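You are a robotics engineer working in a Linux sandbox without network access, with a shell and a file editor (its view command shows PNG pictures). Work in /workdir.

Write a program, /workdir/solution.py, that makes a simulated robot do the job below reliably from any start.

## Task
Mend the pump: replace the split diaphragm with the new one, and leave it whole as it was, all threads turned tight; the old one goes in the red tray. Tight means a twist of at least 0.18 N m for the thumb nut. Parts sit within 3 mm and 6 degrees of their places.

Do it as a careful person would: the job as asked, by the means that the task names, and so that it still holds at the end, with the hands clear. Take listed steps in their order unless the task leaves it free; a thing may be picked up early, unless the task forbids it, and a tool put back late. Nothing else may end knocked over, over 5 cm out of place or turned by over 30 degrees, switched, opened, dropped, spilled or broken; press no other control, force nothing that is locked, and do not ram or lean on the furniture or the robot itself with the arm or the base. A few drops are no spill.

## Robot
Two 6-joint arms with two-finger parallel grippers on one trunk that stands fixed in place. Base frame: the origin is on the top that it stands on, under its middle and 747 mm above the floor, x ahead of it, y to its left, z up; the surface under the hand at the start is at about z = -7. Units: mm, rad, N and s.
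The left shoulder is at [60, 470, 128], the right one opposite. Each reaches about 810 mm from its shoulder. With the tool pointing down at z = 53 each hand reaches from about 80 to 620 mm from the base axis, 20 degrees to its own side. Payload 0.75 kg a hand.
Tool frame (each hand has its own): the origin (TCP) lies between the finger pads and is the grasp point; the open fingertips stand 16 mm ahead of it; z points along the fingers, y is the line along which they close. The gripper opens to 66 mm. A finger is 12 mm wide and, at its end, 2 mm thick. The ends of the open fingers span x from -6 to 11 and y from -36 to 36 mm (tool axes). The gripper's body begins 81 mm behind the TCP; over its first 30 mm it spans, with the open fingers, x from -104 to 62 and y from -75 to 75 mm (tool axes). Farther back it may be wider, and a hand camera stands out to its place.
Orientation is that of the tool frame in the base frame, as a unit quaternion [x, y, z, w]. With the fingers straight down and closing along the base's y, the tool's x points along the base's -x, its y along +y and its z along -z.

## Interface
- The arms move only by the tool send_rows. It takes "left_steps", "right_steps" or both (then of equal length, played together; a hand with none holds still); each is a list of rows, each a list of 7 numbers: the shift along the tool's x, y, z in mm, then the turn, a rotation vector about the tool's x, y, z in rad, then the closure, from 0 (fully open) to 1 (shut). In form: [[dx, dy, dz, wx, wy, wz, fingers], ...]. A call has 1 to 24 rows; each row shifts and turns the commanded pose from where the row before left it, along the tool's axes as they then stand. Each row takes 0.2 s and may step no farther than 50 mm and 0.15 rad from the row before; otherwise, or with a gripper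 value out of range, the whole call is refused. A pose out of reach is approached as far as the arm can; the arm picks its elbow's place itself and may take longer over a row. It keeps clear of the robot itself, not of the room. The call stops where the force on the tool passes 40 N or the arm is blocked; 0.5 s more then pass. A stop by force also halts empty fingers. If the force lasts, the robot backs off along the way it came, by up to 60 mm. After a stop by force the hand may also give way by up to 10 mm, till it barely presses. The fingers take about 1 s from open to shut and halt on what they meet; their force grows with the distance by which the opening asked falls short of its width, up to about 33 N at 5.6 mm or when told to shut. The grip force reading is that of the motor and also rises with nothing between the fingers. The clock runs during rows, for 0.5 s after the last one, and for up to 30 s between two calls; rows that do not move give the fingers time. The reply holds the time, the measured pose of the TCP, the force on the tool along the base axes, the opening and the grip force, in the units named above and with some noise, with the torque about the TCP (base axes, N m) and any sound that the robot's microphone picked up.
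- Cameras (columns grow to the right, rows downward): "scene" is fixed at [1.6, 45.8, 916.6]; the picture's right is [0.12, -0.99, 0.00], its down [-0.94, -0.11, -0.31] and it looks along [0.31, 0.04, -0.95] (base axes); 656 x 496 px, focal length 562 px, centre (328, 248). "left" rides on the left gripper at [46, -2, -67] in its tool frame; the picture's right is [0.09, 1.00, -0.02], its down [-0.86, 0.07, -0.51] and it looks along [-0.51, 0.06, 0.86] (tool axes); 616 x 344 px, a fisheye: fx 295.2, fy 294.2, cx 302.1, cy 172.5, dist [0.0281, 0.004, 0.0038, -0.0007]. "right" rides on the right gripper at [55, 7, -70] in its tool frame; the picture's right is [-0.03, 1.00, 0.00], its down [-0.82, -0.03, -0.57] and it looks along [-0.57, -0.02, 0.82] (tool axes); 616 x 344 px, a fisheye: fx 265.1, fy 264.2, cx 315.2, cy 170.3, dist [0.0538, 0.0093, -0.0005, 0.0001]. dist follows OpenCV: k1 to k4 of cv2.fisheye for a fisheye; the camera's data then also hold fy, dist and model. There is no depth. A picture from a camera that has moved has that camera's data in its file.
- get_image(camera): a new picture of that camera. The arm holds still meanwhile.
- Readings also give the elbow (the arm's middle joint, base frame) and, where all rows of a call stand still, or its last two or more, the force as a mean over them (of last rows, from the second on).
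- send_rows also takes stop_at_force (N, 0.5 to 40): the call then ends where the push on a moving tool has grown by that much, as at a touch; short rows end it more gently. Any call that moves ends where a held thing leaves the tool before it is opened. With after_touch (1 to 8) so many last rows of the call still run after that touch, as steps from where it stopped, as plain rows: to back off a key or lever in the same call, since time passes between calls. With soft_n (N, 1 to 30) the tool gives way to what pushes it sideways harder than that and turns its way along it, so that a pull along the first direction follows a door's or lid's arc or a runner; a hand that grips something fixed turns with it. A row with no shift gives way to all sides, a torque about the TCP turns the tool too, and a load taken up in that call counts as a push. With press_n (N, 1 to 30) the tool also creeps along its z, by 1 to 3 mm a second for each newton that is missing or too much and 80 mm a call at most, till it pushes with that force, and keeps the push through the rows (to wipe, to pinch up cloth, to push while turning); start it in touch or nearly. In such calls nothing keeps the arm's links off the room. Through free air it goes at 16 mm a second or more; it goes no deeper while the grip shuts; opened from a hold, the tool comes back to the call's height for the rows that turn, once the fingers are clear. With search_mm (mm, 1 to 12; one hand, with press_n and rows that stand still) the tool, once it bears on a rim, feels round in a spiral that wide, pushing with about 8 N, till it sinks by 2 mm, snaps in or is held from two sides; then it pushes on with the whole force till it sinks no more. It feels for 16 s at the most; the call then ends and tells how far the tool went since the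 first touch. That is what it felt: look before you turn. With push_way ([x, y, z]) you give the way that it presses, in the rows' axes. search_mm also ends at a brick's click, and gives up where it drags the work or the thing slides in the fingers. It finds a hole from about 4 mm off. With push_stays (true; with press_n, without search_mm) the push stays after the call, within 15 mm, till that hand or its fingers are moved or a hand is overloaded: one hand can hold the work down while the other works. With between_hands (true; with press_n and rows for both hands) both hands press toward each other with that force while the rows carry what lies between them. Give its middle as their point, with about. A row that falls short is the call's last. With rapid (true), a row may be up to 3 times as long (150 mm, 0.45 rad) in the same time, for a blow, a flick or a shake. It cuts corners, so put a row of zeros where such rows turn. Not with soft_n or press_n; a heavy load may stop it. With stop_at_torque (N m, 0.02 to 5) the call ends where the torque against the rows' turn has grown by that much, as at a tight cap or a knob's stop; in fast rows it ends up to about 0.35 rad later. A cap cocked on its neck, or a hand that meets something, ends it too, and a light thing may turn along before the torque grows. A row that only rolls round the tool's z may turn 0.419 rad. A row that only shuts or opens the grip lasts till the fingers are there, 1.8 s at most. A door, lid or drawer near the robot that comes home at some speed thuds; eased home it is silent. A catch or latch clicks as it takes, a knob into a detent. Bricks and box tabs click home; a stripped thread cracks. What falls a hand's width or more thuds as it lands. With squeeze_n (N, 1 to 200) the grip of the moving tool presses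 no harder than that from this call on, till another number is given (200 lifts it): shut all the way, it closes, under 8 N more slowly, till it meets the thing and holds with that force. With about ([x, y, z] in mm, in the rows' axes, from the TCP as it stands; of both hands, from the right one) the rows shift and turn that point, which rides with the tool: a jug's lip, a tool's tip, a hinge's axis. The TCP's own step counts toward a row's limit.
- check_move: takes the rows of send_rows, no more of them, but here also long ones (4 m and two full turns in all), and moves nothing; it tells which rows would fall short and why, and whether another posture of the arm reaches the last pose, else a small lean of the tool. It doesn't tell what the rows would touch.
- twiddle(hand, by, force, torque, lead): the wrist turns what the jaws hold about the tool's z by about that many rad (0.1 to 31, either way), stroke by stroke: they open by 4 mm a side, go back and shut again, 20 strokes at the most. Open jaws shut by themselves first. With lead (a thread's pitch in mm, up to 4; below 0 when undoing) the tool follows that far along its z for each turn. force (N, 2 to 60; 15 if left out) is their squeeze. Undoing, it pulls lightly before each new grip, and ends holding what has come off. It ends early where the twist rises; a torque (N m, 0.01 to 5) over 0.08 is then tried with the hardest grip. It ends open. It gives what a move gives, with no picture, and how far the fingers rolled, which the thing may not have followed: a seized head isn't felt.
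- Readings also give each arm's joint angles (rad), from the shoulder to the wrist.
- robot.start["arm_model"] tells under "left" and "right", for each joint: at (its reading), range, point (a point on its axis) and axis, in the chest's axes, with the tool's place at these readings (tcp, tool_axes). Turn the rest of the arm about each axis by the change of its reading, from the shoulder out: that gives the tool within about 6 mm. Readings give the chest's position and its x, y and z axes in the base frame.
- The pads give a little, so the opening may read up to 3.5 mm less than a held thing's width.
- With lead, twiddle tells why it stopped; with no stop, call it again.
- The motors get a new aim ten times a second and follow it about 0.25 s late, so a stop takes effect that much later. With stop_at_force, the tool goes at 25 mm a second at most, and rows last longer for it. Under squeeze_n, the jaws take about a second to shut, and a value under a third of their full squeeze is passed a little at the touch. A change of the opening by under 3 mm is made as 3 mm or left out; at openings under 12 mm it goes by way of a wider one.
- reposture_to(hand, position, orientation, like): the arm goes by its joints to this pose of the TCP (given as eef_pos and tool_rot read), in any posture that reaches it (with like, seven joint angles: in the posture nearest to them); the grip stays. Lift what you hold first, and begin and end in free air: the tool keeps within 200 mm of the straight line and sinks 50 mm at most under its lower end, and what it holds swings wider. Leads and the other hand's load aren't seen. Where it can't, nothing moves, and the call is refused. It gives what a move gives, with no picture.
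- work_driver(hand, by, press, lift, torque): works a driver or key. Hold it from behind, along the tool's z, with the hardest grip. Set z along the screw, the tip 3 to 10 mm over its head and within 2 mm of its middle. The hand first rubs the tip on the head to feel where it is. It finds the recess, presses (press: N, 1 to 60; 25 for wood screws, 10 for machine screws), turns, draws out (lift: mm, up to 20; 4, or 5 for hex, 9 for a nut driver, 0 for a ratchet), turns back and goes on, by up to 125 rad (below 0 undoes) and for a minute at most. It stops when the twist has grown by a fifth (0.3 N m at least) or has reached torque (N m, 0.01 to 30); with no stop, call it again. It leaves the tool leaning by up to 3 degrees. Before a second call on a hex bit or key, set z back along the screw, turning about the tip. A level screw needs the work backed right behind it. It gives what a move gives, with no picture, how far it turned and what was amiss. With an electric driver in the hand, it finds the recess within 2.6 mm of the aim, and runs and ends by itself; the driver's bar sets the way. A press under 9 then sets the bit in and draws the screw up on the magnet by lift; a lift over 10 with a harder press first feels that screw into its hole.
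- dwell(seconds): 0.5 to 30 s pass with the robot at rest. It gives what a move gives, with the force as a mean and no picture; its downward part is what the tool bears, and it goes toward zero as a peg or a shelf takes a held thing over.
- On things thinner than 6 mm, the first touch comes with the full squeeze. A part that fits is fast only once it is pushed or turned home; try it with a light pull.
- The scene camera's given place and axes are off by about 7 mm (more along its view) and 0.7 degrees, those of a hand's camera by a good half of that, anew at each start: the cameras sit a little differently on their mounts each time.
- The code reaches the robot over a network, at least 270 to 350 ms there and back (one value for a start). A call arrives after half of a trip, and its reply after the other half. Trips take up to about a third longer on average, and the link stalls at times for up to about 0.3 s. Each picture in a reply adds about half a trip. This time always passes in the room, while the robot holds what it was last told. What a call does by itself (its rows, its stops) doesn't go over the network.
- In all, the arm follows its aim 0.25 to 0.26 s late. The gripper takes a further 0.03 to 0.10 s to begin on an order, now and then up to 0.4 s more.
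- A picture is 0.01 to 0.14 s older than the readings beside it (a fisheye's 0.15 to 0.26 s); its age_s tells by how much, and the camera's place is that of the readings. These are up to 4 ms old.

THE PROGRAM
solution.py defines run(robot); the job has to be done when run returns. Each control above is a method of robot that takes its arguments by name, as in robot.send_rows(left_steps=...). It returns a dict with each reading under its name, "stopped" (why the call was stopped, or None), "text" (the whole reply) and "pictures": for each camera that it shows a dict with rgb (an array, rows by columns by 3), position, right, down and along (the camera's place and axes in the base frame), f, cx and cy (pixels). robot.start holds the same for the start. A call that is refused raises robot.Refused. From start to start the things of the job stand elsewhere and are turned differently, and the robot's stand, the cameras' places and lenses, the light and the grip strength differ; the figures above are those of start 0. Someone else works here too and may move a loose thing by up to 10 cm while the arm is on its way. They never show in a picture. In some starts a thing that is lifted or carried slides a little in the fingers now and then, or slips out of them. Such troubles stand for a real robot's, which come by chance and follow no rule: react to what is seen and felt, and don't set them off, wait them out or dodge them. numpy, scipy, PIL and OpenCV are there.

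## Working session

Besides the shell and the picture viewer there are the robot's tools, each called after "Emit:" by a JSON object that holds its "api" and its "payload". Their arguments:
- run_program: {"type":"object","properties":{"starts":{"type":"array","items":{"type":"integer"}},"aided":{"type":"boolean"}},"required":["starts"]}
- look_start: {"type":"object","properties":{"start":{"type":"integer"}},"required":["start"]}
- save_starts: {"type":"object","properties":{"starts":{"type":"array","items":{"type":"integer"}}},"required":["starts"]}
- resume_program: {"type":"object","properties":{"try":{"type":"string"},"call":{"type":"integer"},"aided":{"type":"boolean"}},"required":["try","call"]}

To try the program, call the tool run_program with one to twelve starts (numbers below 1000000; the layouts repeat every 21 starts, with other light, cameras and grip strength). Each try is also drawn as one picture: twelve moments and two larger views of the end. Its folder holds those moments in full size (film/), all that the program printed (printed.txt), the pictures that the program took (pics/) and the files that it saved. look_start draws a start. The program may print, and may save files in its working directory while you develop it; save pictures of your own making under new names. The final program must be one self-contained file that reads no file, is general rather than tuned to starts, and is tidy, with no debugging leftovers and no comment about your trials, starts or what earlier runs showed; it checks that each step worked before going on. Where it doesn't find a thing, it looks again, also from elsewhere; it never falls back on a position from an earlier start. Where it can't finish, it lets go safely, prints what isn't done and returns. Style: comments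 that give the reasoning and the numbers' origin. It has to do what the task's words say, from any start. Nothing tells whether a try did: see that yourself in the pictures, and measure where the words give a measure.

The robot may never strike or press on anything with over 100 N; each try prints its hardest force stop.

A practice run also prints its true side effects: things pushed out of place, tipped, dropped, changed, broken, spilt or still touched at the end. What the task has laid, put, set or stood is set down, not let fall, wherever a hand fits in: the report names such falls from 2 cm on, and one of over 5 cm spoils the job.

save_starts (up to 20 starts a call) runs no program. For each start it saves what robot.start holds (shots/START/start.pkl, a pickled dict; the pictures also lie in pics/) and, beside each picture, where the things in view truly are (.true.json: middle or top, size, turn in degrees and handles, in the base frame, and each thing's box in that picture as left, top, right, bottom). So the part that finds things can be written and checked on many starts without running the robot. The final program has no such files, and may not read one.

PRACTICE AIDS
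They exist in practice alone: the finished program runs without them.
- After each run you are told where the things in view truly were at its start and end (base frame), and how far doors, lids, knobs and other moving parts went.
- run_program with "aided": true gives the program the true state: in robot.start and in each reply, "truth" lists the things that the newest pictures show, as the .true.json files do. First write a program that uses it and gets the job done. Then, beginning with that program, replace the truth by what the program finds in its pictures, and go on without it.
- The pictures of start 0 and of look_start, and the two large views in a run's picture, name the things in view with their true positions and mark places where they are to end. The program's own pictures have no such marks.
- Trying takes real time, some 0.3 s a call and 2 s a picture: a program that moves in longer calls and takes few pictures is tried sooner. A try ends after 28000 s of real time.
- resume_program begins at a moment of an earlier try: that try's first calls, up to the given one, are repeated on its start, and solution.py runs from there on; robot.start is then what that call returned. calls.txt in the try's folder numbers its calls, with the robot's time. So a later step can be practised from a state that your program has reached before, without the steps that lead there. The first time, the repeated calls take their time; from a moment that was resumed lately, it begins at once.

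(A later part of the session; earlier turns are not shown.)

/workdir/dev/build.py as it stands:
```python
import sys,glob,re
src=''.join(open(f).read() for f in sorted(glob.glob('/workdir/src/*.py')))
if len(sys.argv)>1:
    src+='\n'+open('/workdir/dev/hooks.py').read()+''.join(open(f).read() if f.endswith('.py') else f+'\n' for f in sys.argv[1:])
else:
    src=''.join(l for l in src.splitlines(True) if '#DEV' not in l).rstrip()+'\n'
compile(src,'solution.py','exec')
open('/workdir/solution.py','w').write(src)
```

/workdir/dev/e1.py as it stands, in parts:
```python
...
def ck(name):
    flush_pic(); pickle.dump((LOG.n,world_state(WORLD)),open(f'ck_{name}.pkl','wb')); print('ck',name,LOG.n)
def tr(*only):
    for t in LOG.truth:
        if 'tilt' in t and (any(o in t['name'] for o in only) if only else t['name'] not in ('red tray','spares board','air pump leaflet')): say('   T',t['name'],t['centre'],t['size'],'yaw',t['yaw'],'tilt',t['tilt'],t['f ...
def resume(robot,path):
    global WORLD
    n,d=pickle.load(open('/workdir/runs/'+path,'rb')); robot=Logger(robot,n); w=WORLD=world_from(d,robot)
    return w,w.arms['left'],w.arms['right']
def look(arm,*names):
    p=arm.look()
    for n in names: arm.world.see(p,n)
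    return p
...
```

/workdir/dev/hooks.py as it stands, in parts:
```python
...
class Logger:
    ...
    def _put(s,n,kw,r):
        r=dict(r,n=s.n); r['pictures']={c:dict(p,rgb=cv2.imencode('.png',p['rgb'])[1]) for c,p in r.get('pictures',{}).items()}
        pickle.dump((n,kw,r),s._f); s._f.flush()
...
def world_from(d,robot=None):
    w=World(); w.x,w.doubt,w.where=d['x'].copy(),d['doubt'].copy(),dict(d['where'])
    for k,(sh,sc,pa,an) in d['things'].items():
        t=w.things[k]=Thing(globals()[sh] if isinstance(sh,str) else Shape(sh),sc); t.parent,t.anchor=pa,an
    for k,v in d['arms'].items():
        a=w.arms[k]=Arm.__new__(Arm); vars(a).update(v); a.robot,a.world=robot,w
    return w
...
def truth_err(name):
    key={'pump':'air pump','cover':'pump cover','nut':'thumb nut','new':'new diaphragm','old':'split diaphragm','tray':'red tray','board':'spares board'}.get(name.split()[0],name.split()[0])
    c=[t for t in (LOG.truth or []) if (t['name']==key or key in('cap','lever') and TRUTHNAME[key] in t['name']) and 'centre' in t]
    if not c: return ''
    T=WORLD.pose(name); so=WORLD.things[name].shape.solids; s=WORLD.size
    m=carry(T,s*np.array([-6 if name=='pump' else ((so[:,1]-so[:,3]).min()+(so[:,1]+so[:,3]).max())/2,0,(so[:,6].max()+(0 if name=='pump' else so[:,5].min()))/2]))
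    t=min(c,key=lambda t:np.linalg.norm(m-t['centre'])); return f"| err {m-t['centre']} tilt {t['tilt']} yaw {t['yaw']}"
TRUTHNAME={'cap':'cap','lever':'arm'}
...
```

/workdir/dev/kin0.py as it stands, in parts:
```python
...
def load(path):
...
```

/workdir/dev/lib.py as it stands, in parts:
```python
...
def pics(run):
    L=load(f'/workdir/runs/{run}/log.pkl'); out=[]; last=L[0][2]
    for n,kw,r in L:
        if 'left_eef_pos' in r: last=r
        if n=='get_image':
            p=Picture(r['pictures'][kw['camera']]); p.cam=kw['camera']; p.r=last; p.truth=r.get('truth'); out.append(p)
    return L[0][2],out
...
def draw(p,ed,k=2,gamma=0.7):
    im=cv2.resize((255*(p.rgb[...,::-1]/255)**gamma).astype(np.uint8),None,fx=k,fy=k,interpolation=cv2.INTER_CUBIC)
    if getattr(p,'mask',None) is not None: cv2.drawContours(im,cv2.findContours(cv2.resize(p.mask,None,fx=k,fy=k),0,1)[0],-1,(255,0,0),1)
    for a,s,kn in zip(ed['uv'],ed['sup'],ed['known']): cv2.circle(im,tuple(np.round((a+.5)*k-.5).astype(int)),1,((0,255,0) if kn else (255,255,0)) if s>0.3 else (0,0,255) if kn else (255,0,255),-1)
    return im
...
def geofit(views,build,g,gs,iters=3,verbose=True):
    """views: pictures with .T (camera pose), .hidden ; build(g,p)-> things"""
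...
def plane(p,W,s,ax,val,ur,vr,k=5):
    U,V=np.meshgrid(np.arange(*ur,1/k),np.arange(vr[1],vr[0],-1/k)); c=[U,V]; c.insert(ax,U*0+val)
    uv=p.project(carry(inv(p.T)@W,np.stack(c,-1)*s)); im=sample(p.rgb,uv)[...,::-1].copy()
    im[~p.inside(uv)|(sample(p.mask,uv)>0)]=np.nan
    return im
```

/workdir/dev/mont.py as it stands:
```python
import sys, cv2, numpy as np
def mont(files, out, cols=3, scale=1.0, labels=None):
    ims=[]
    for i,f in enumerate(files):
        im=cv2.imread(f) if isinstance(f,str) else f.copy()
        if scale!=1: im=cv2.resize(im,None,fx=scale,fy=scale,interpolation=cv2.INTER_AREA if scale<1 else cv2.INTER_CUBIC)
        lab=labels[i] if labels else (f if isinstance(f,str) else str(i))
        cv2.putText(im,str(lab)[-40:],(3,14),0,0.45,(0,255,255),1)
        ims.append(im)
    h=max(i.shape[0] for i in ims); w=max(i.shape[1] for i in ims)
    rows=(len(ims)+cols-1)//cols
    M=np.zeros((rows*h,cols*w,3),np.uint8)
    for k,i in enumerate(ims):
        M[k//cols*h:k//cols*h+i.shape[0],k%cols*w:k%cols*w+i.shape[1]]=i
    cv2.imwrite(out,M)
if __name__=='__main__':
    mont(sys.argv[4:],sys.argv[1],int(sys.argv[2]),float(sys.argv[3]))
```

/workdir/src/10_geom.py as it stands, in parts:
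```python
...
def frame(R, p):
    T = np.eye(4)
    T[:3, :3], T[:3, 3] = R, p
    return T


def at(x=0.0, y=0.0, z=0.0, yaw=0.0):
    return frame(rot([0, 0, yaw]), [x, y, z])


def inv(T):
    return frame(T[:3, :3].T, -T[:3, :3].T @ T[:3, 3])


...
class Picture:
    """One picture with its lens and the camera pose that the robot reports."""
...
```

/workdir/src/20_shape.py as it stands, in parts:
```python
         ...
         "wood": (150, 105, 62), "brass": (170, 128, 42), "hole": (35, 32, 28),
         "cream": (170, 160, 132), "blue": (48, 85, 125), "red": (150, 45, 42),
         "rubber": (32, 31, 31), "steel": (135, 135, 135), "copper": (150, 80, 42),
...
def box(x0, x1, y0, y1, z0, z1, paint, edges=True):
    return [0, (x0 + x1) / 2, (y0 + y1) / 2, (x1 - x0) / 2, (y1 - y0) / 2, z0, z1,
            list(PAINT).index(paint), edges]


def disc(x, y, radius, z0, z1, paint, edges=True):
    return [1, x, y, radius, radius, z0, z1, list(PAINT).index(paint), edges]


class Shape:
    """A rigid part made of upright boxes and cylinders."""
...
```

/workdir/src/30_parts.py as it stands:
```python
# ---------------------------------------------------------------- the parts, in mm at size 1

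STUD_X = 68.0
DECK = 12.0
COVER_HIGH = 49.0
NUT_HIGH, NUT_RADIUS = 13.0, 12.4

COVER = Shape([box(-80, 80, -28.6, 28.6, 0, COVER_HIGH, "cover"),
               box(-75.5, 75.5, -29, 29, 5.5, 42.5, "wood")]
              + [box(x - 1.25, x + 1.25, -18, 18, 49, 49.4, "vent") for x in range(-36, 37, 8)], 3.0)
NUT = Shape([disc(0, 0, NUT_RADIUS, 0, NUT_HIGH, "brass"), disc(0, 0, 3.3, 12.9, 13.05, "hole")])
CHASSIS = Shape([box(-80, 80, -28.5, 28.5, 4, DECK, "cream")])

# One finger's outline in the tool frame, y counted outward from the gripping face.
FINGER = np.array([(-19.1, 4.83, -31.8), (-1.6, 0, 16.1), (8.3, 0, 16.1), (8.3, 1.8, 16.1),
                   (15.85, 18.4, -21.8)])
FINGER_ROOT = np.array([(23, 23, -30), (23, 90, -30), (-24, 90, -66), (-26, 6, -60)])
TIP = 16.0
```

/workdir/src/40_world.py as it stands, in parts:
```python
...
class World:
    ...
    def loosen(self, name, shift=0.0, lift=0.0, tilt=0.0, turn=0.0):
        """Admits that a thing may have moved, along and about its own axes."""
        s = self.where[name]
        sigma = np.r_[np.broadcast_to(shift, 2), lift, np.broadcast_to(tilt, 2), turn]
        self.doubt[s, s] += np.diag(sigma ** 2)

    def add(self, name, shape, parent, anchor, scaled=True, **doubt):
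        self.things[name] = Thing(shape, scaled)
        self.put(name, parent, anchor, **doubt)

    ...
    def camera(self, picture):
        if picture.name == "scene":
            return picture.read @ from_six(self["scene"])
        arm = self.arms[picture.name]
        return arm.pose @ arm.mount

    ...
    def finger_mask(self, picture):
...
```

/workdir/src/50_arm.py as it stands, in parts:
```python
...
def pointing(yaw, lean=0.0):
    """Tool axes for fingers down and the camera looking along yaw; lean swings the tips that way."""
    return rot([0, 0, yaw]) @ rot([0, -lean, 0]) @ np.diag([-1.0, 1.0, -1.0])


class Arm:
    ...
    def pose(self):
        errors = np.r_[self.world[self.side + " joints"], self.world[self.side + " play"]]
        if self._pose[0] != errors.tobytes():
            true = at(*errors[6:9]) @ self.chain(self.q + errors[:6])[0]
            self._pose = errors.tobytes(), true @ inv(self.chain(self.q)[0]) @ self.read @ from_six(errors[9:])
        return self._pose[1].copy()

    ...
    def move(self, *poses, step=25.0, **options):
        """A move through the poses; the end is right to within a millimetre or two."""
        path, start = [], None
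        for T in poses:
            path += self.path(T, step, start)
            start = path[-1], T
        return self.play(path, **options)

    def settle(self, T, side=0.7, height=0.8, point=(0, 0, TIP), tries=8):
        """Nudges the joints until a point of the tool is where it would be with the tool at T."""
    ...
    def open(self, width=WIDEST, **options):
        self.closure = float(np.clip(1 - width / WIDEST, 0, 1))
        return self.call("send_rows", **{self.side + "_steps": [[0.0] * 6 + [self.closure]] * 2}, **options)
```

View /workdir/view/a.png

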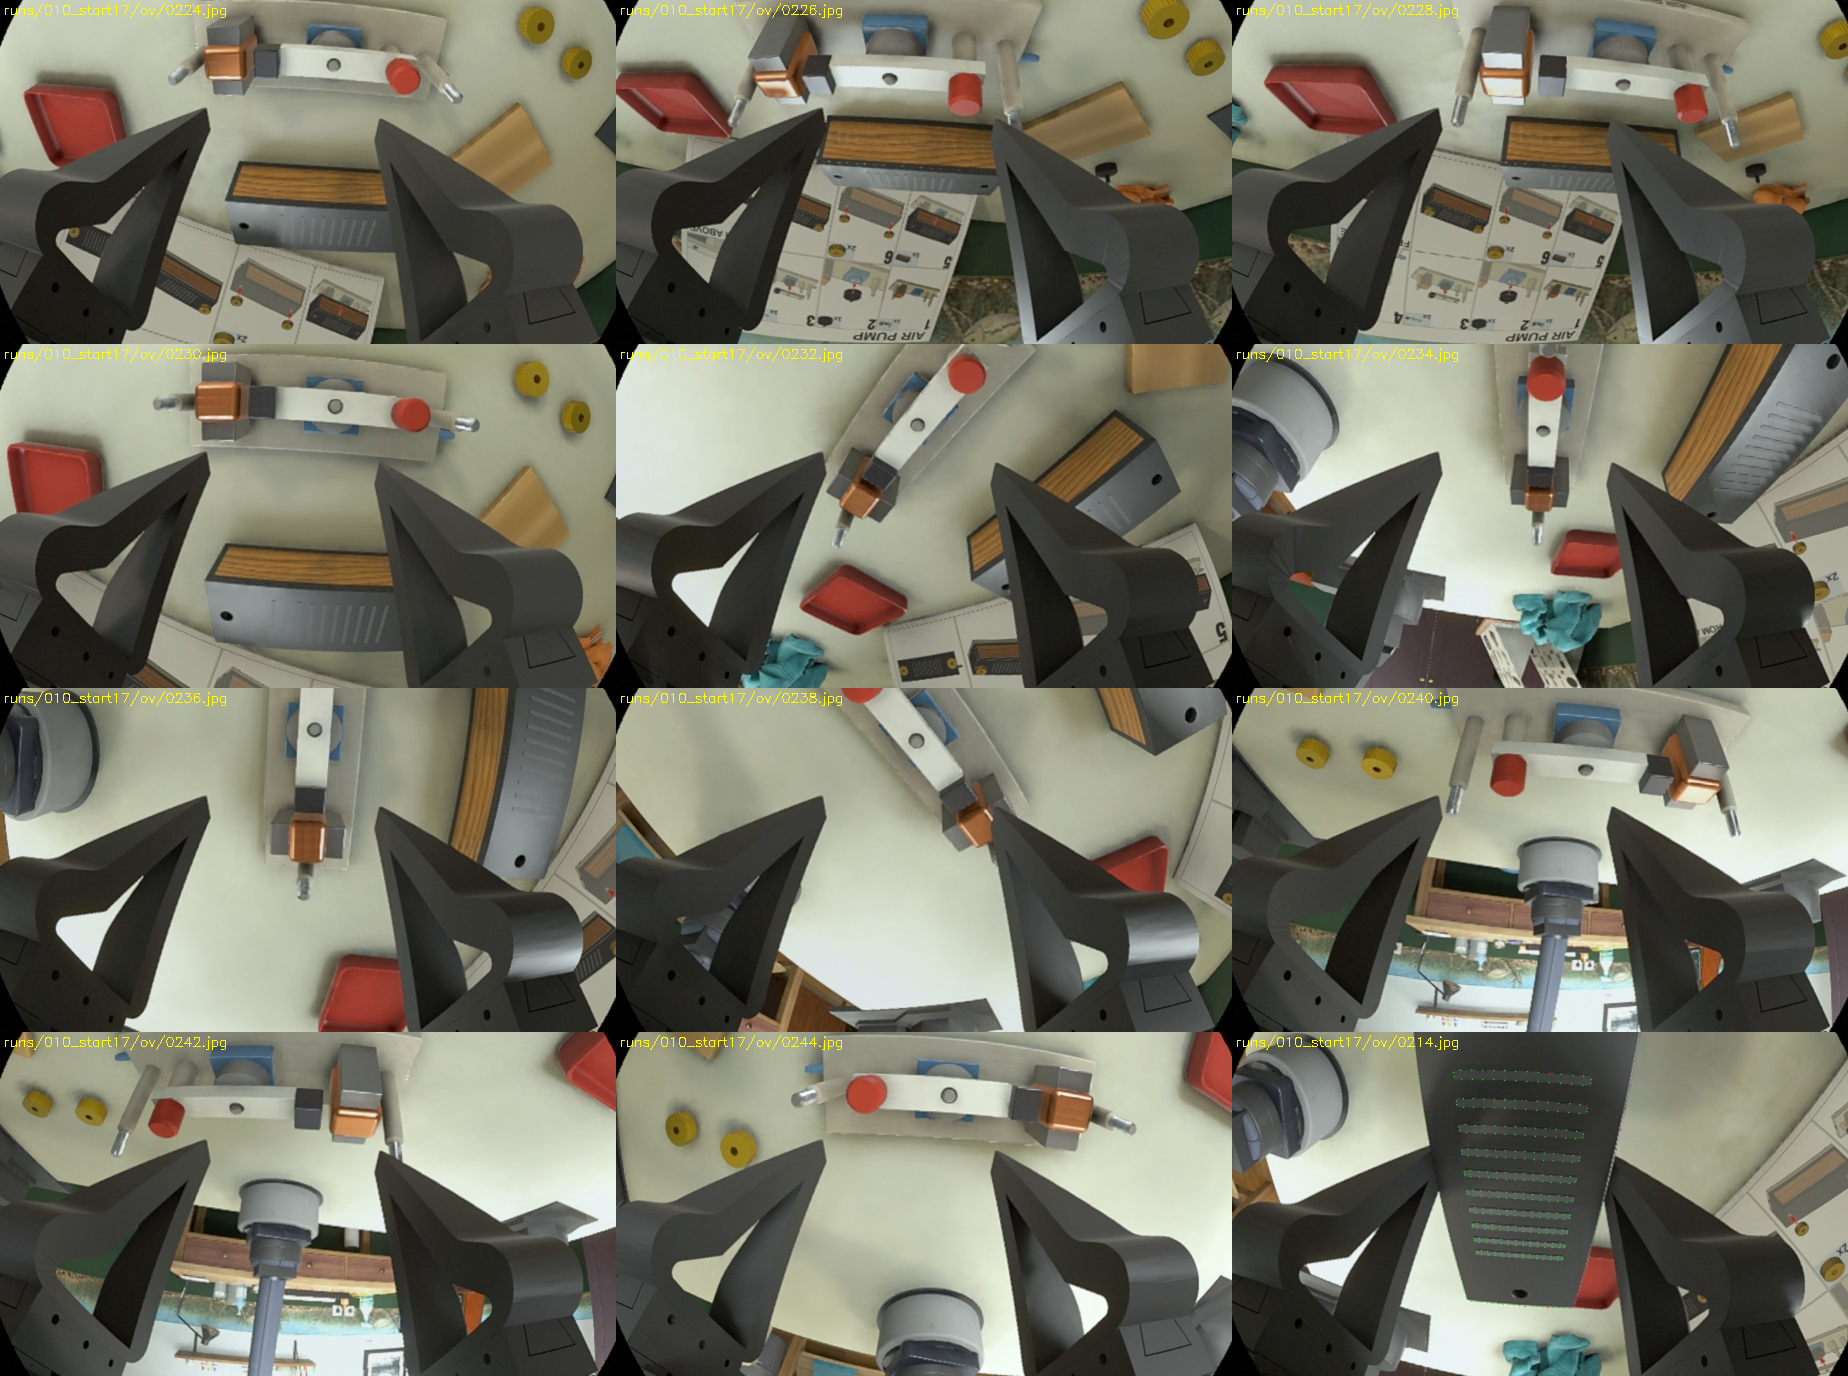

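```bash
cd /workdir && cat > dev/lib2.py <<'E'
from lib import *
import glob
for f in sorted(glob.glob('/workdir/src/*.py'))+['/workdir/dev/hooks.py']: exec(open(f).read())
_log=log
def log(*a): pass
def views(run,lo=0,hi=1e9,which='after'):
    L=load(glob.glob(f'/workdir/runs/{run}*/log.pkl')[0]); out={}; p=None
    for n,kw,r in L:
        if n=='get_image':
            p=Picture(r['pictures'][kw['camera']]); p.name=kw['camera']; p.truth=r.get('truth'); p.n=r['n']; p.fits=[]
            if lo<=p.n<=hi: out[p.n]=p
        elif n=='note' and p is not None:
            for k in ('before','after'):
                if k in kw: setattr(p,k,kw[k])
    for p in out.values():
        p.w=world_from(getattr(p,which,p.before)); p.T=p.w.camera(p); p.hidden=p.w.finger_mask(p)
    return out
def grid2(im,k,x0,y1,g=0.8):
    im=(255*(np.nan_to_num(np.array(im))/255)**g).astype(np.uint8)
    for x in range(int(np.ceil(x0/10))*10,int(x0+im.shape[1]/k),10): im[::6,int((x-x0)*k)]=(0,160,0); cv2.putText(im,str(x),(int((x-x0)*k)+2,im.shape[0]-3),0,.4,(255,0,0))
    for y in range(int(y1//10)*10,int(y1-im.shape[0]/k),-10): im[int((y1-y)*k),::6]=(0,160,0); cv2.putText(im,str(y),(2,int((y1-y)*k)-2),0,.4,(255,0,0))
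    return im
E
cat > dev/an9.py <<'E'
from lib2 import *
V=views('010',223); w=V[224].w; W=w.pose('pump'); s=w.size
ims=[];lab=[]
for n,z in ((230,12),(230,42),(244,12),(244,42),(230,23),(230,50)):
    ims.append(grid2(plane(V[n],W,s,2,z,(-95,85),(-35,35)),5,-95,35)); lab.append(f'{n} z{z}')
for n,y in ((226,0),(240,0),(228,-8),(242,8)):
    ims.append(grid2(plane(V[n],W,s,1,y,(-95,85),(5,75)),5,-95,75)); lab.append(f'{n} y{y}')
mont(ims,'/workdir/view/a.png',2,1,lab)
E
cd dev && python3 an9.py
```

```text
(no output)
```

View /workdir/view/a.png

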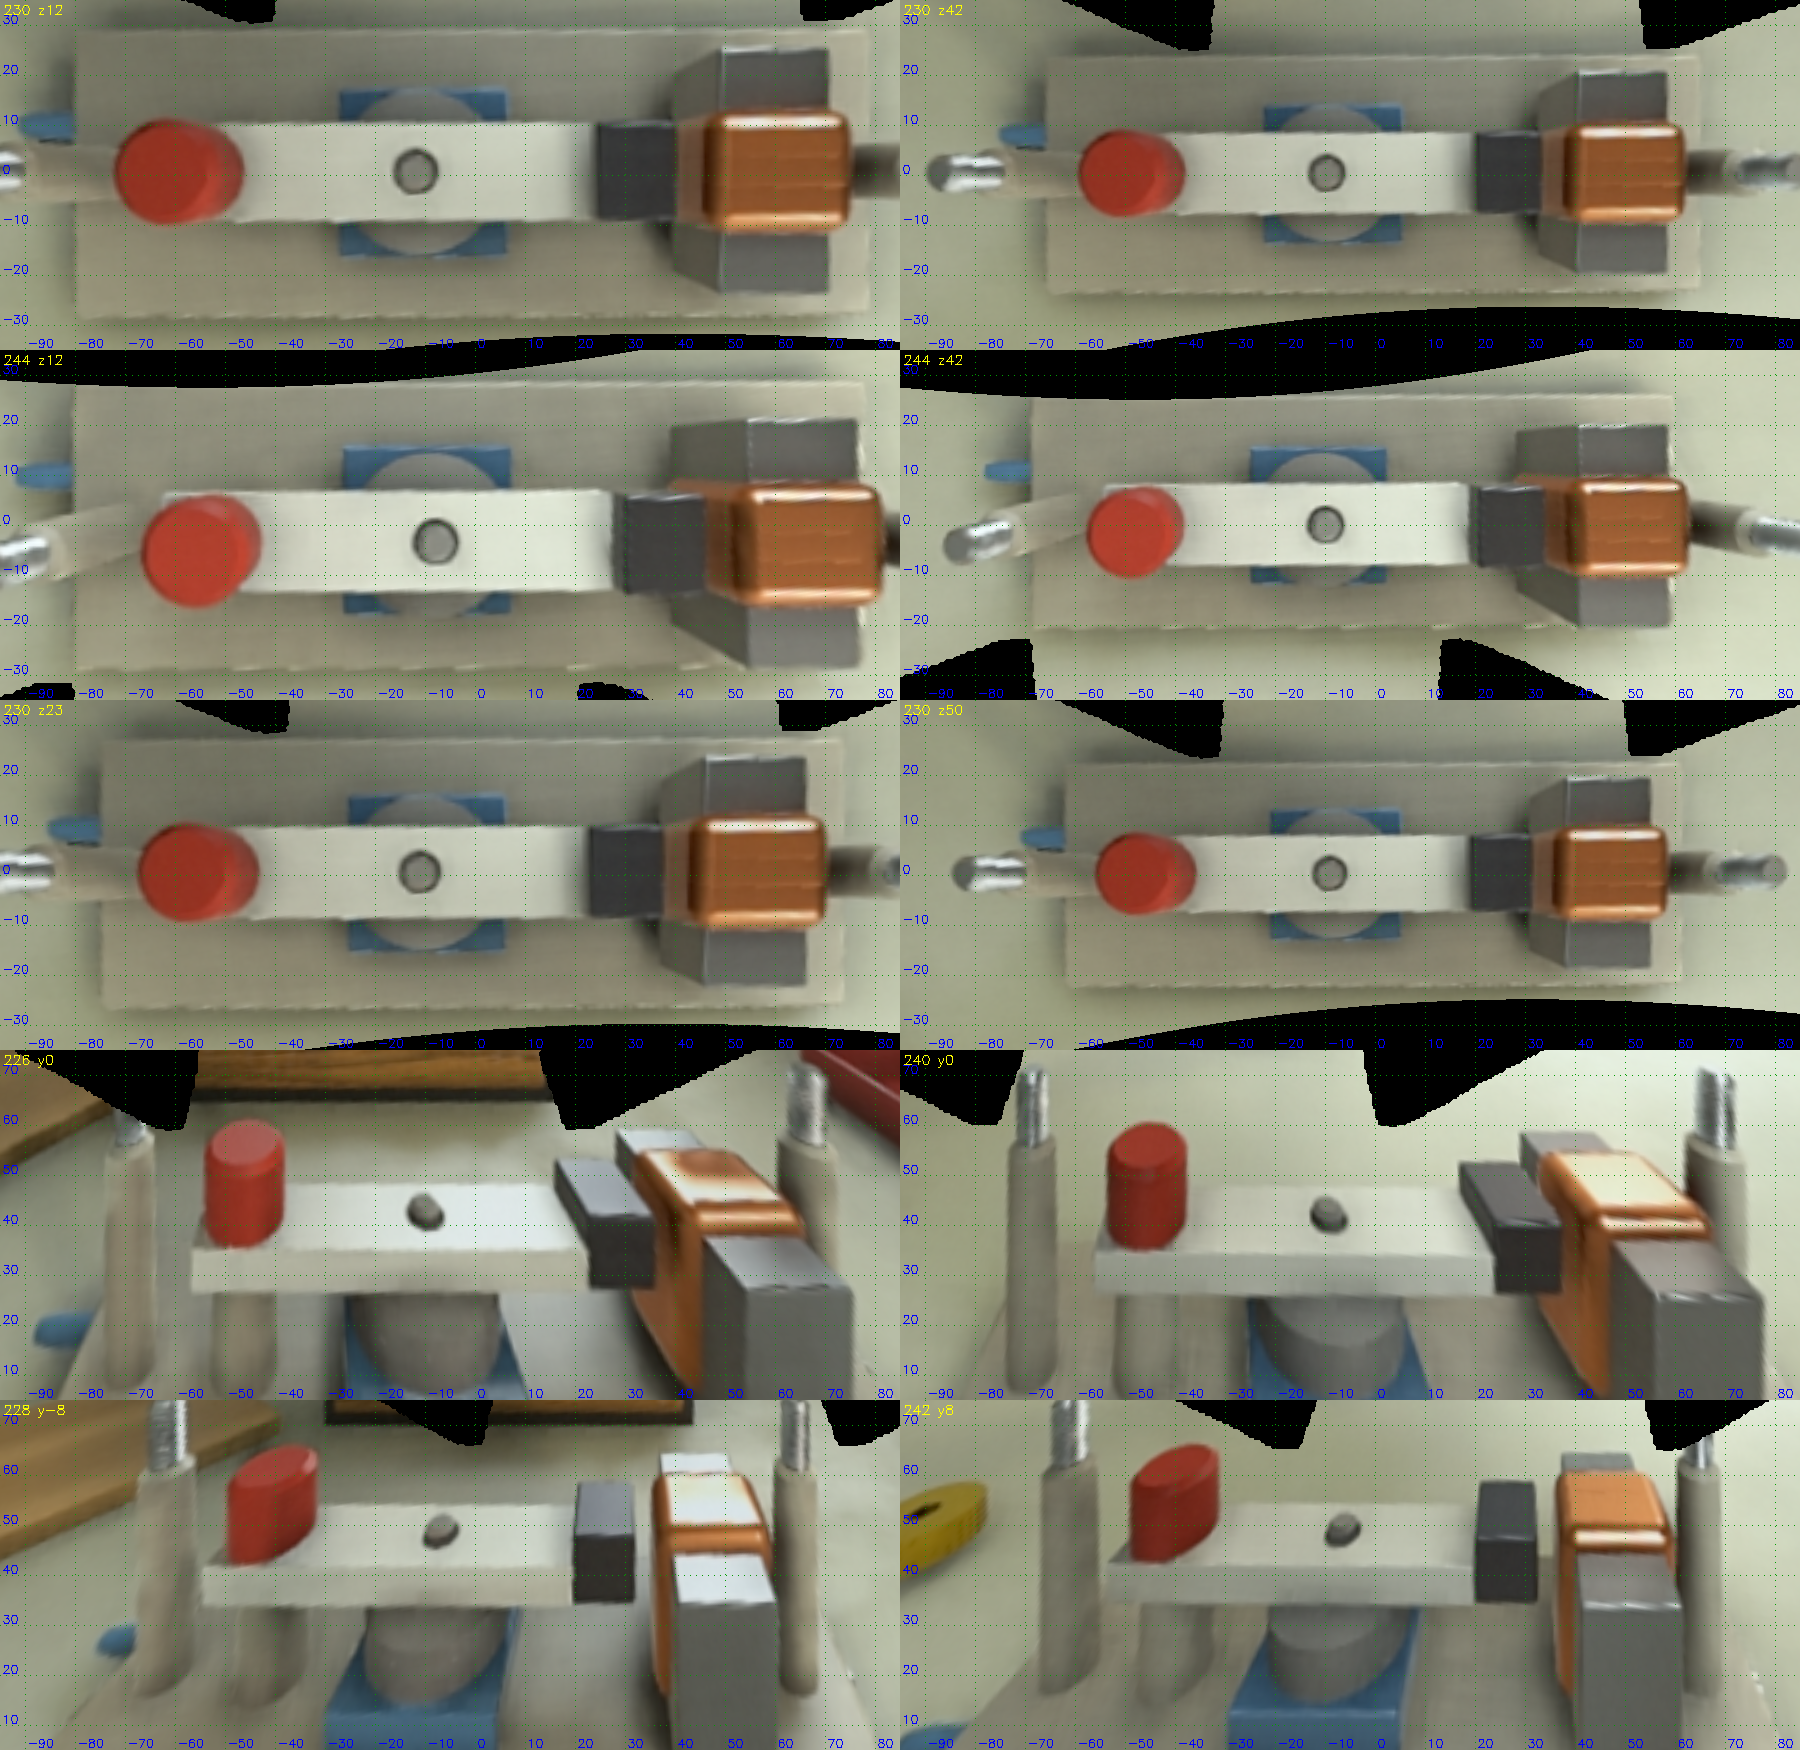

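```bash
cd /workdir && python3 - <<'E'
s=open('src/20_shape.py').read()
s=s.replace('''"cream": (170, 160, 132), "blue"''','''"cream": (150, 143, 125), "white": (195, 192, 178), "worn": (105, 100, 95), "blue"''')
open('src/20_shape.py','w').write(s)
E
cat > dev/an9.py <<'E'
from lib2 import *
V=views('010',223); w=V[224].w; W=w.pose('pump'); s=w.size
g=dict(px=79,py=28.5,deck=12,postr=4.5,postz=56,studr=2.7,studz=71,pivx=-46,pivr=6,bx=-10,bh=15.5,bz=22,dr=14.5,dz=33,l0=-55,l1=19,lw=8,lz0=34,lz1=42,m1=31,mz=48,kr=8,kz=56,i0=39,i1=56,iy=20,iz=44,c0=35.5,c1=58.5,cy=9.5,cz=49,hr=3.4,stemz=44,stemr=2.7)
def build(g,p):
    G=type('G',(),g)
    ch=Shape([box(-G.px,G.px,-G.py,G.py,4,G.deck,'cream'),disc(G.pivx,0,G.pivr,G.deck,G.lz0,'cream'),box(G.bx-G.bh,G.bx+G.bh,-G.bh,G.bh,G.deck,G.bz,'blue'),box(G.i0,G.i1,-G.iy,G.iy,G.deck,G.iz,'iron'),box(G.c0,G.c1,-G.cy,G.cy,G.deck,G.cz,'copper')]+[d for x in(-68,68) for d in (disc(x,0,G.postr,G.deck,G.postz,'cream'),disc(x,0,G.studr,G.postz,G.studz,'steel'))]
     +[disc(G.bx,0,G.dr,G.bz,G.dz,'worn'),disc(G.bx,0,G.stemr,G.dz,G.stemz,'worn',False),disc(G.bx,0,G.hr,G.lz1-.1,G.lz1+.05,'worn'),box(G.l0,G.l1,-G.lw,G.lw,G.lz0,G.lz1,'white'),box(G.l1,G.m1,-G.lw,G.lw,G.lz0,G.mz,'cover'),disc(G.pivx,0,G.kr,G.lz1,G.kz,'red')])
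    return [(ch,W,s)]
vs=list(V.values())
g=geofit(vs,build,g,{k:1.0 for k in g if k not in('lz1',)},iters=4)
for p in vs: print(p.n,(inv(W)@p.w.camera(p)@inv(p.T)@W@[0,0,40,1])[:3])
mont([draw(p,p.ed,3)[:480,330:1530] for p in vs[:4]+vs[8:12]],'/workdir/view/a.png',2,.75)
E
cd dev && python3 an9.py
```

```text
0.342 
0.399 
0.41 
0.411 {'px': 78.87, 'py': 28.91, 'deck': 12.0, 'postr': 4.58, 'postz': 56.17, 'studr': 2.58, 'studz': 71.01, 'pivx': -45.07, 'pivr': 6.6, 'bx': -9.03, 'bh': 15.66, 'bz': 22.16, 'dr': 14.39, 'dz': 31.73, 'l0': -53.63, 'l1': 19.84, 'lw': 7.82, 'lz0': 34.0, 'm1': 32.79, 'mz': 47.63, 'kr': 7.95, 'kz': 55.39, 'i0': 40.13, 'i1': 57.75, 'iy': 19.81, 'iz': 45.91, 'c0': 36.78, 'c1': 59.9, 'cy': 9.08, 'cz': 48.89, 'hr': 3.95, 'stemz': 44.0, 'stemr': 2.7}
224 [-0.5  0.5 39.9]
226 [-1.1  0.5 39.9]
228 [-0.8  0.2 39.6]
230 [-0.7  0.4 40. ]
232 [-0.6  0.3 40.2]
234 [-0.7  0.2 40. ]
236 [-0.8  0.2 39.6]
238 [-0.5 -0.1 39.8]
240 [-0.5  0.5 40.1]
242 [-0.3 -0.  39.9]
244 [-1.   0.1 39.6]
246 [-1.  -0.  39.3]
```

View /workdir/view/a.png

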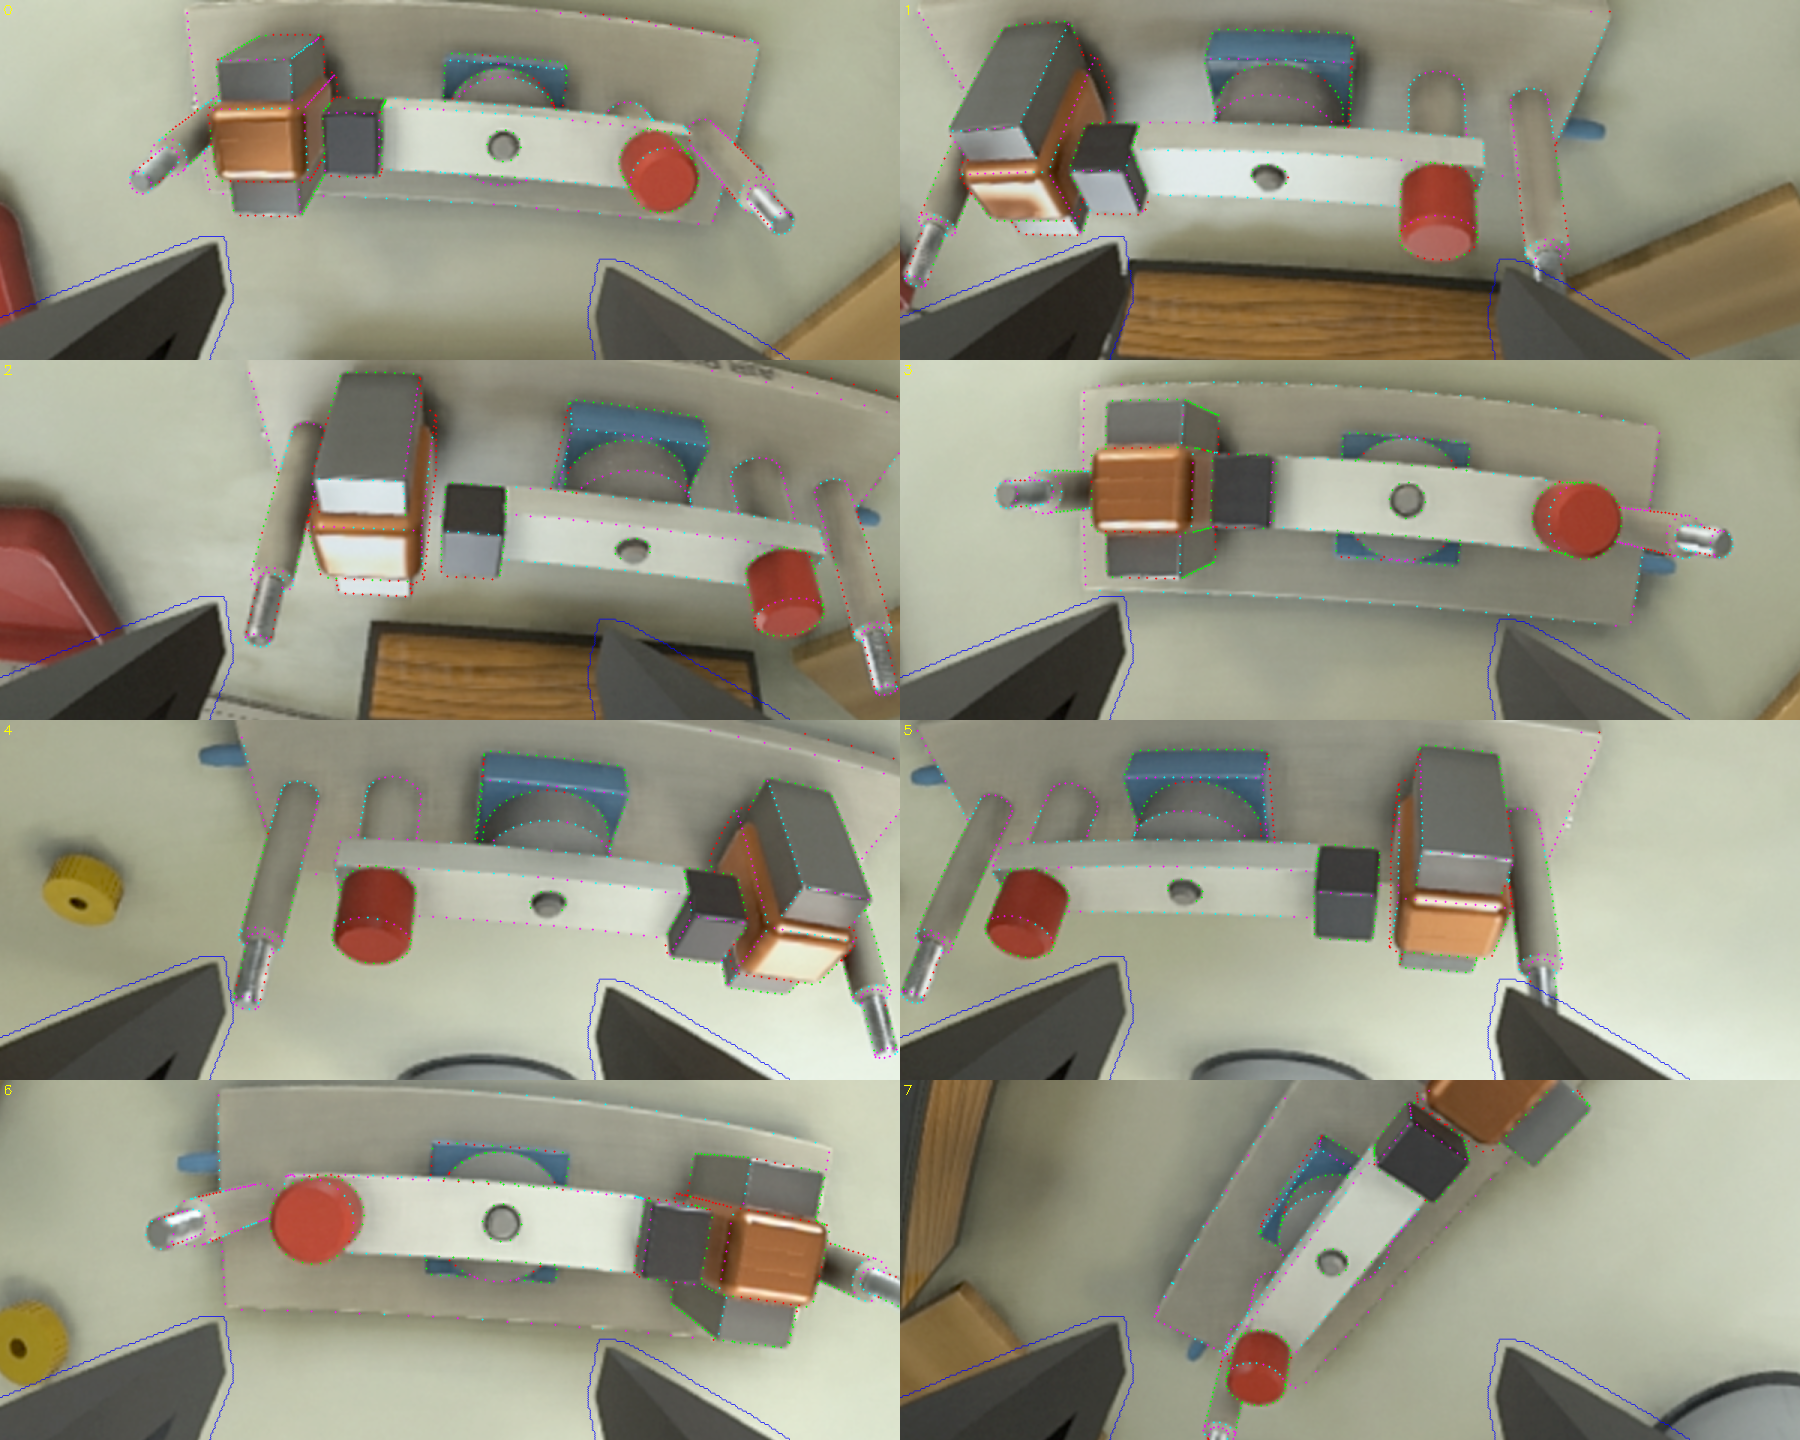

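```bash
cd /workdir && python3 - <<'E'
s=open('src/30_parts.py').read()
s=s.replace('''CHASSIS = Shape([box(-80, 80, -28.5, 28.5, 4, DECK, "cream")])
''','''CHASSIS = Shape([box(-79, 79, -29, 29, 4, DECK, "cream"), box(-24.7, 6.7, -15.7, 15.7, DECK, 22, "blue"),
                 disc(-45, 0, 6.6, DECK, 34, "cream"), box(40.1, 57.8, -19.9, 19.9, DECK, 46, "iron"),
                 box(37.3, 60.5, -9.5, 9.5, DECK, 48.8, "copper")]
                + [disc(x, 0, 4.6, DECK, 56.2, "cream") for x in (-STUD_X, STUD_X)]
                + [disc(x, 0, 2.6, 56.2, 71, "steel") for x in (-STUD_X, STUD_X)], 2.5)
KEEPER = Shape([disc(0, 0, 8, 0, 13.5, "red")])
LEVER = Shape([box(-44.5, 29, -7.9, 7.9, 0, 8, "white"), box(29, 41.9, -7.9, 7.9, 0, 13.7, "cover"),
               disc(0, 0, 3.9, 7.9, 8.05, "hole"), disc(-36, 0, 3.9, 7.9, 8.05, "hole")])
OLD, NEW = (Shape([disc(0, 0, 14.4, 0, 10, paint), disc(0, 0, 2.7, 10, 22, paint)]) for paint in ("worn", "rubber"))
''')
open('src/30_parts.py','w').write(s)
h=open('dev/hooks.py').read()
h=h.replace("'board':'spares board'}","'board':'spares board','keeper':'arm keeper','lever':'magnet arm'}").replace("(t['name']==key or key in('cap','lever') and TRUTHNAME[key] in t['name'])","t['name']==key")
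open('dev/hooks.py','w').write(h)
s=open('dev/e2.py').read()
open('dev/e1.py','a').write(s[:s.index('def run')])
E
cat > dev/e2.py <<'E'
def run(robot):
    w,L,R=resume(robot,'010_start17/ck_open.pkl')
    w.add('old',OLD,'pump',at(-9,0,22)); w.add('lever',LEVER,'pump',at(-9,0,34)); w.add('keeper',KEEPER,'pump',at(-45,0,42))
    w.loosen('pump',shift=1,turn=.01); look(L,'pump','lever','keeper')
    n='keeper'; G=lambda dz:w.pose(n)@frame(pointing(0),[0,0,TIP+2+dz])
    L.open(36); L.move(G(50)); look(L,'pump',n); L.move(G(18)); L.settle(G(18)); look(L,'pump',n); L.move(G(0),step=5); L.settle(G(0)); look(L,'pump',n); L.open(0); ck('keeper')
    for i in range(5):
        L.move(at(z=3)@L.pose,learn=False); look(L); tr('keeper','air pump','arm')
E
python3 dev/build.py dev/e1.py dev/e2.py
```

```text
(no output)
```

Emit:
{"api": "resume_program", "payload": {"try": "010_start17", "call": 246, "aided": true}}

```text
start 17: the program ran to its end; ended at 460 s after 20 calls; force stops 0; side effects: ap keeper is still touched; picture: runs/011_start17/film.png
truly, at the start (base frame, mm): air pump middle [215.0, 65.0, 35.0], turned -72.0 degrees; pump cover middle [217.0, 59.0, 36.0], turned -72.0 degrees; new diaphragm middle [313.0, 370.0, 9.0], turned -102.0 degrees; thumb nut middle [195.0, 127.0, 68.0], turned -72.0 degrees; thumb nut middle [239.0, -8.0, 69.0], turned -131.0 degrees; scrap top [356.0, -136.0, 1.0], turned -80.0 degrees; red tray middle [356.0, -136.0, 8.0], turned -80.0 degrees; spares board middle [251.0, 265.0, 2.0], turned -19.0 degrees; air pump leaflet middle [548.0, 44.0, 130.0], turned -96.0 degrees; teal t-shirt middle [432.0, -432.0, 33.0], its own corners (two of the hem, then the upper outer ends) [[459.0, -491.0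, -1.0], [410.0, -443.0, -1.0], [439.0, -326.0, -1.0], [470.0, -407.0, -1.0]], the middle of its top edge [453.0, -416.0, 74.0], 17% lying open
truly, at the end (base frame, mm): air pump middle [212.0, 75.0, 37.0], turned -73.0 degrees; magnet arm middle [211.0, 79.0, 43.0], turned -73.0 degrees; pump cover middle [344.0, 120.0, 23.0], turned -73.0 degrees; new diaphragm middle [313.0, 370.0, 9.0], turned -102.0 degrees; arm keeper middle [201.0, 114.0, 53.0], turned -74.0 degrees; thumb nut middle [130.0, 199.0, 4.0], turned -178.0 degrees; thumb nut middle [130.0, 259.0, 4.0], turned -66.0 degrees; split diaphragm middle [211.0, 78.0, 35.0], turned -73.0 degrees; scrap top [356.0, -136.0, 1.0], turned -80.0 degrees; spares board middle [251.0, 265.0, 2.0], turned -19.0 degrees; teal t-shirt middle [432.0, -432.0, 33.0], its own corners (two of the hem, then the upper outer ends) [[459.0, -491.0, -1.0], [410.0, -443.0, -1.0], [439.0, -326.0, -1.0], [470.0, -407.0, -1.0]], the middle of its top edge [453.0, -416.0, 74.0], 17% lying open; red tray middle [356.0, -136.0, 8.0], turned -80.0 degrees; air pump leaflet middle [548.0, 44.0, 130.0], turned -96.0 degrees
ck keeper 256
```

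```bash
cd /workdir; grep -v "miss\|gap\|leaflet" runs/011_start17/out.txt | cut -c1-170 | tail -45
```

```text
247    see pump 0.63 |u| 1.1 at [217.3  62.5  -3.9] yaw -73.1 tilt 0.0 in table [217.3  62.5   0. ] s 1.041 | err [ 0.4  0.5 -2. ] tilt 0 yaw -73.0
247    see lever 0.82 |u| 1.1 at [214.5  71.3  31.5] yaw -73.2 tilt 0.0 in pump [-9.4  0.  35.4] s 1.041 | err [ 1.1  0.6 -1.4] tilt 0 yaw -73.0
247    see keeper 0.98 |u| 0.5 at [203.7 107.2  39.8] yaw -73.2 tilt 0.0 in pump [-46.8   0.   43.7] s 1.041 | err [ 0.7  0.2 -2.2] tilt 0 yaw -73.0
248 435.8s l send_rows {'left_steps': 2} [228.5  59.5 112.8] F [-1.3  1.7 -1.1] M [0.13, 0.1, 0.0] w 35.9 0.0  
249 441.2s l send_rows {'left_steps': 23} [204.2 106.3 108.9] F [ 3.6 -9.6  1.3] M [0.14, 0.09, 0.0] w 35.9 0.1  
250    see pump 0.74 |u| 0.6 at [217.2  62.3  -3.9] yaw -73.2 tilt 0.0 in table [217.2  62.3   0. ] s 1.040 | err [ 0.4  0.3 -1.9] tilt 0 yaw -73.0
250    see keeper 0.90 |u| 0.5 at [203.6 107.2  39.8] yaw -73.2 tilt 0.0 in pump [-46.8   0.   43.7] s 1.040 | err [ 0.6  0.2 -2.2] tilt 0 yaw -73.0
251 443.5s l send_rows {'left_steps': 4} [203.8 107.2  77.3] F [ 0.8 -0.4  2.5] M [0.01, 0.02, 0.0] w 35.9 0.0  
252 445.0s l send_rows {'left_steps': 3} [203.3 107.3  76.4] F [ 0.7 -1.3  2. ] M [-0.01, 0.02, 0.04] w 35.9 0.0  
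253    see pump 0.66 |u| 0.6 at [217.2  62.3  -3.9] yaw -73.2 tilt 0.0 in table [217.2  62.3   0. ] s 1.040 | err [ 0.4  0.3 -1.9] tilt 0 yaw -73.0
253    see keeper 0.96 |u| 0.7 at [203.7 107.2  39.8] yaw -73.2 tilt 0.0 in pump [-46.8   0.   43.7] s 1.040 | err [ 0.7  0.2 -2.2] tilt 0 yaw -73.0
254 447.6s l send_rows {'left_steps': 6} [204.3 107.2  58. ] F [ 0.2 -0.1  0.3] M [-0.21, -0.07, -0.01] w 35.9 0.0  
255    see pump 0.63 |u| 0.7 at [217.2  62.4  -3.8] yaw -73.2 tilt 0.0 in table [217.2  62.4   0. ] s 1.040 | err [ 0.4  0.4 -1.9] tilt 0 yaw -73.0
255    see keeper 0.86 |u| 0.6 at [203.7 107.2  39.8] yaw -73.2 tilt 0.0 in pump [-46.8   0.   43.7] s 1.041 | err [ 0.7  0.2 -2.2] tilt 0 yaw -73.0
256 449.9s l send_rows {'left_steps': 2} [204.2 107.2  58. ] F [ 1.7 -1.5  3.2] M [0.02, 0.11, 0.02] w 15.6 33.0  
257 451.4s l send_rows {'left_steps': 3} [203.1 108.6  58.4] F [ 0.3 -0.3 -5.3] M [-0.26, -0.04, 0.05] w 15.6 33.0  
258    T air pump [214.0, 70.0, 35.0] [179.0, 60.0, 74.0] yaw -73.0 tilt 0 [-2.0, 73.0]
258    T magnet arm [213.0, 74.0, 40.0] [90.0, 17.0, 15.0] yaw -73.0 tilt 0 [33.0, 48.0]
258    T arm keeper [203.0, 109.0, 49.0] [17.0, 17.0, 15.0] yaw -73.0 tilt 0 [42.0, 57.0]
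259 453.4s l send_rows {'left_steps': 3} [202.7 110.1  58.8] F [ 0.5 -0.4 -6.3] M [-0.36, -0.08, 0.03] w 15.6 33.0  
260    T air pump [214.0, 72.0, 35.0] [179.0, 60.0, 74.0] yaw -73.0 tilt 0 [-2.0, 73.0]
260    T magnet arm [212.0, 76.0, 41.0] [90.0, 17.0, 15.0] yaw -73.0 tilt 1 [33.0, 49.0]
260    T arm keeper [202.0, 110.0, 50.0] [17.0, 17.0, 15.0] yaw -73.0 tilt 1 [42.0, 58.0]
261 455.3s l send_rows {'left_steps': 3} [202.7 110.7  60.5] F [-0.1 -0.4 -5.3] M [-0.14, -0.04, -0.03] w 15.6 33.4  
262    T air pump [213.0, 73.0, 36.0] [179.0, 60.0, 74.0] yaw -73.0 tilt 1 [-3.0, 75.0]
262    T magnet arm [212.0, 77.0, 42.0] [90.0, 17.0, 15.0] yaw -73.0 tilt 1 [34.0, 50.0]
262    T arm keeper [202.0, 111.0, 51.0] [17.0, 17.0, 15.0] yaw -73.0 tilt 1 [44.0, 59.0]
263 457.4s l send_rows {'left_steps': 3} [202.2 112.1  61.4] F [ 2.  -5.3 -1.6] M [0.2, 0.11, 0.05] w 15.6 32.6  
264    T air pump [213.0, 74.0, 37.0] [179.0, 60.0, 74.0] yaw -73.0 tilt 2 [-3.0, 77.0]
264    T magnet arm [212.0, 78.0, 43.0] [90.0, 17.0, 15.0] yaw -73.0 tilt 2 [34.0, 51.0]
264    T arm keeper [201.0, 112.0, 53.0] [17.0, 17.0, 15.0] yaw -73.0 tilt 2 [45.0, 60.0]
265 459.4s l send_rows {'left_steps': 3} [202.  113.2  61.8] F [-0.4  1.4 -5.8] M [-0.3, -0.07, 0.0] w 15.6 33.1  
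266    T air pump [212.0, 75.0, 37.0] [179.0, 60.0, 74.0] yaw -73.0 tilt 2 [-3.0, 77.0]
266    T magnet arm [211.0, 79.0, 43.0] [90.0, 17.0, 15.0] yaw -73.0 tilt 2 [34.0, 52.0]
266    T arm keeper [201.0, 114.0, 53.0] [17.0, 17.0, 15.0] yaw -74.0 tilt 2 [45.0, 61.0]
```

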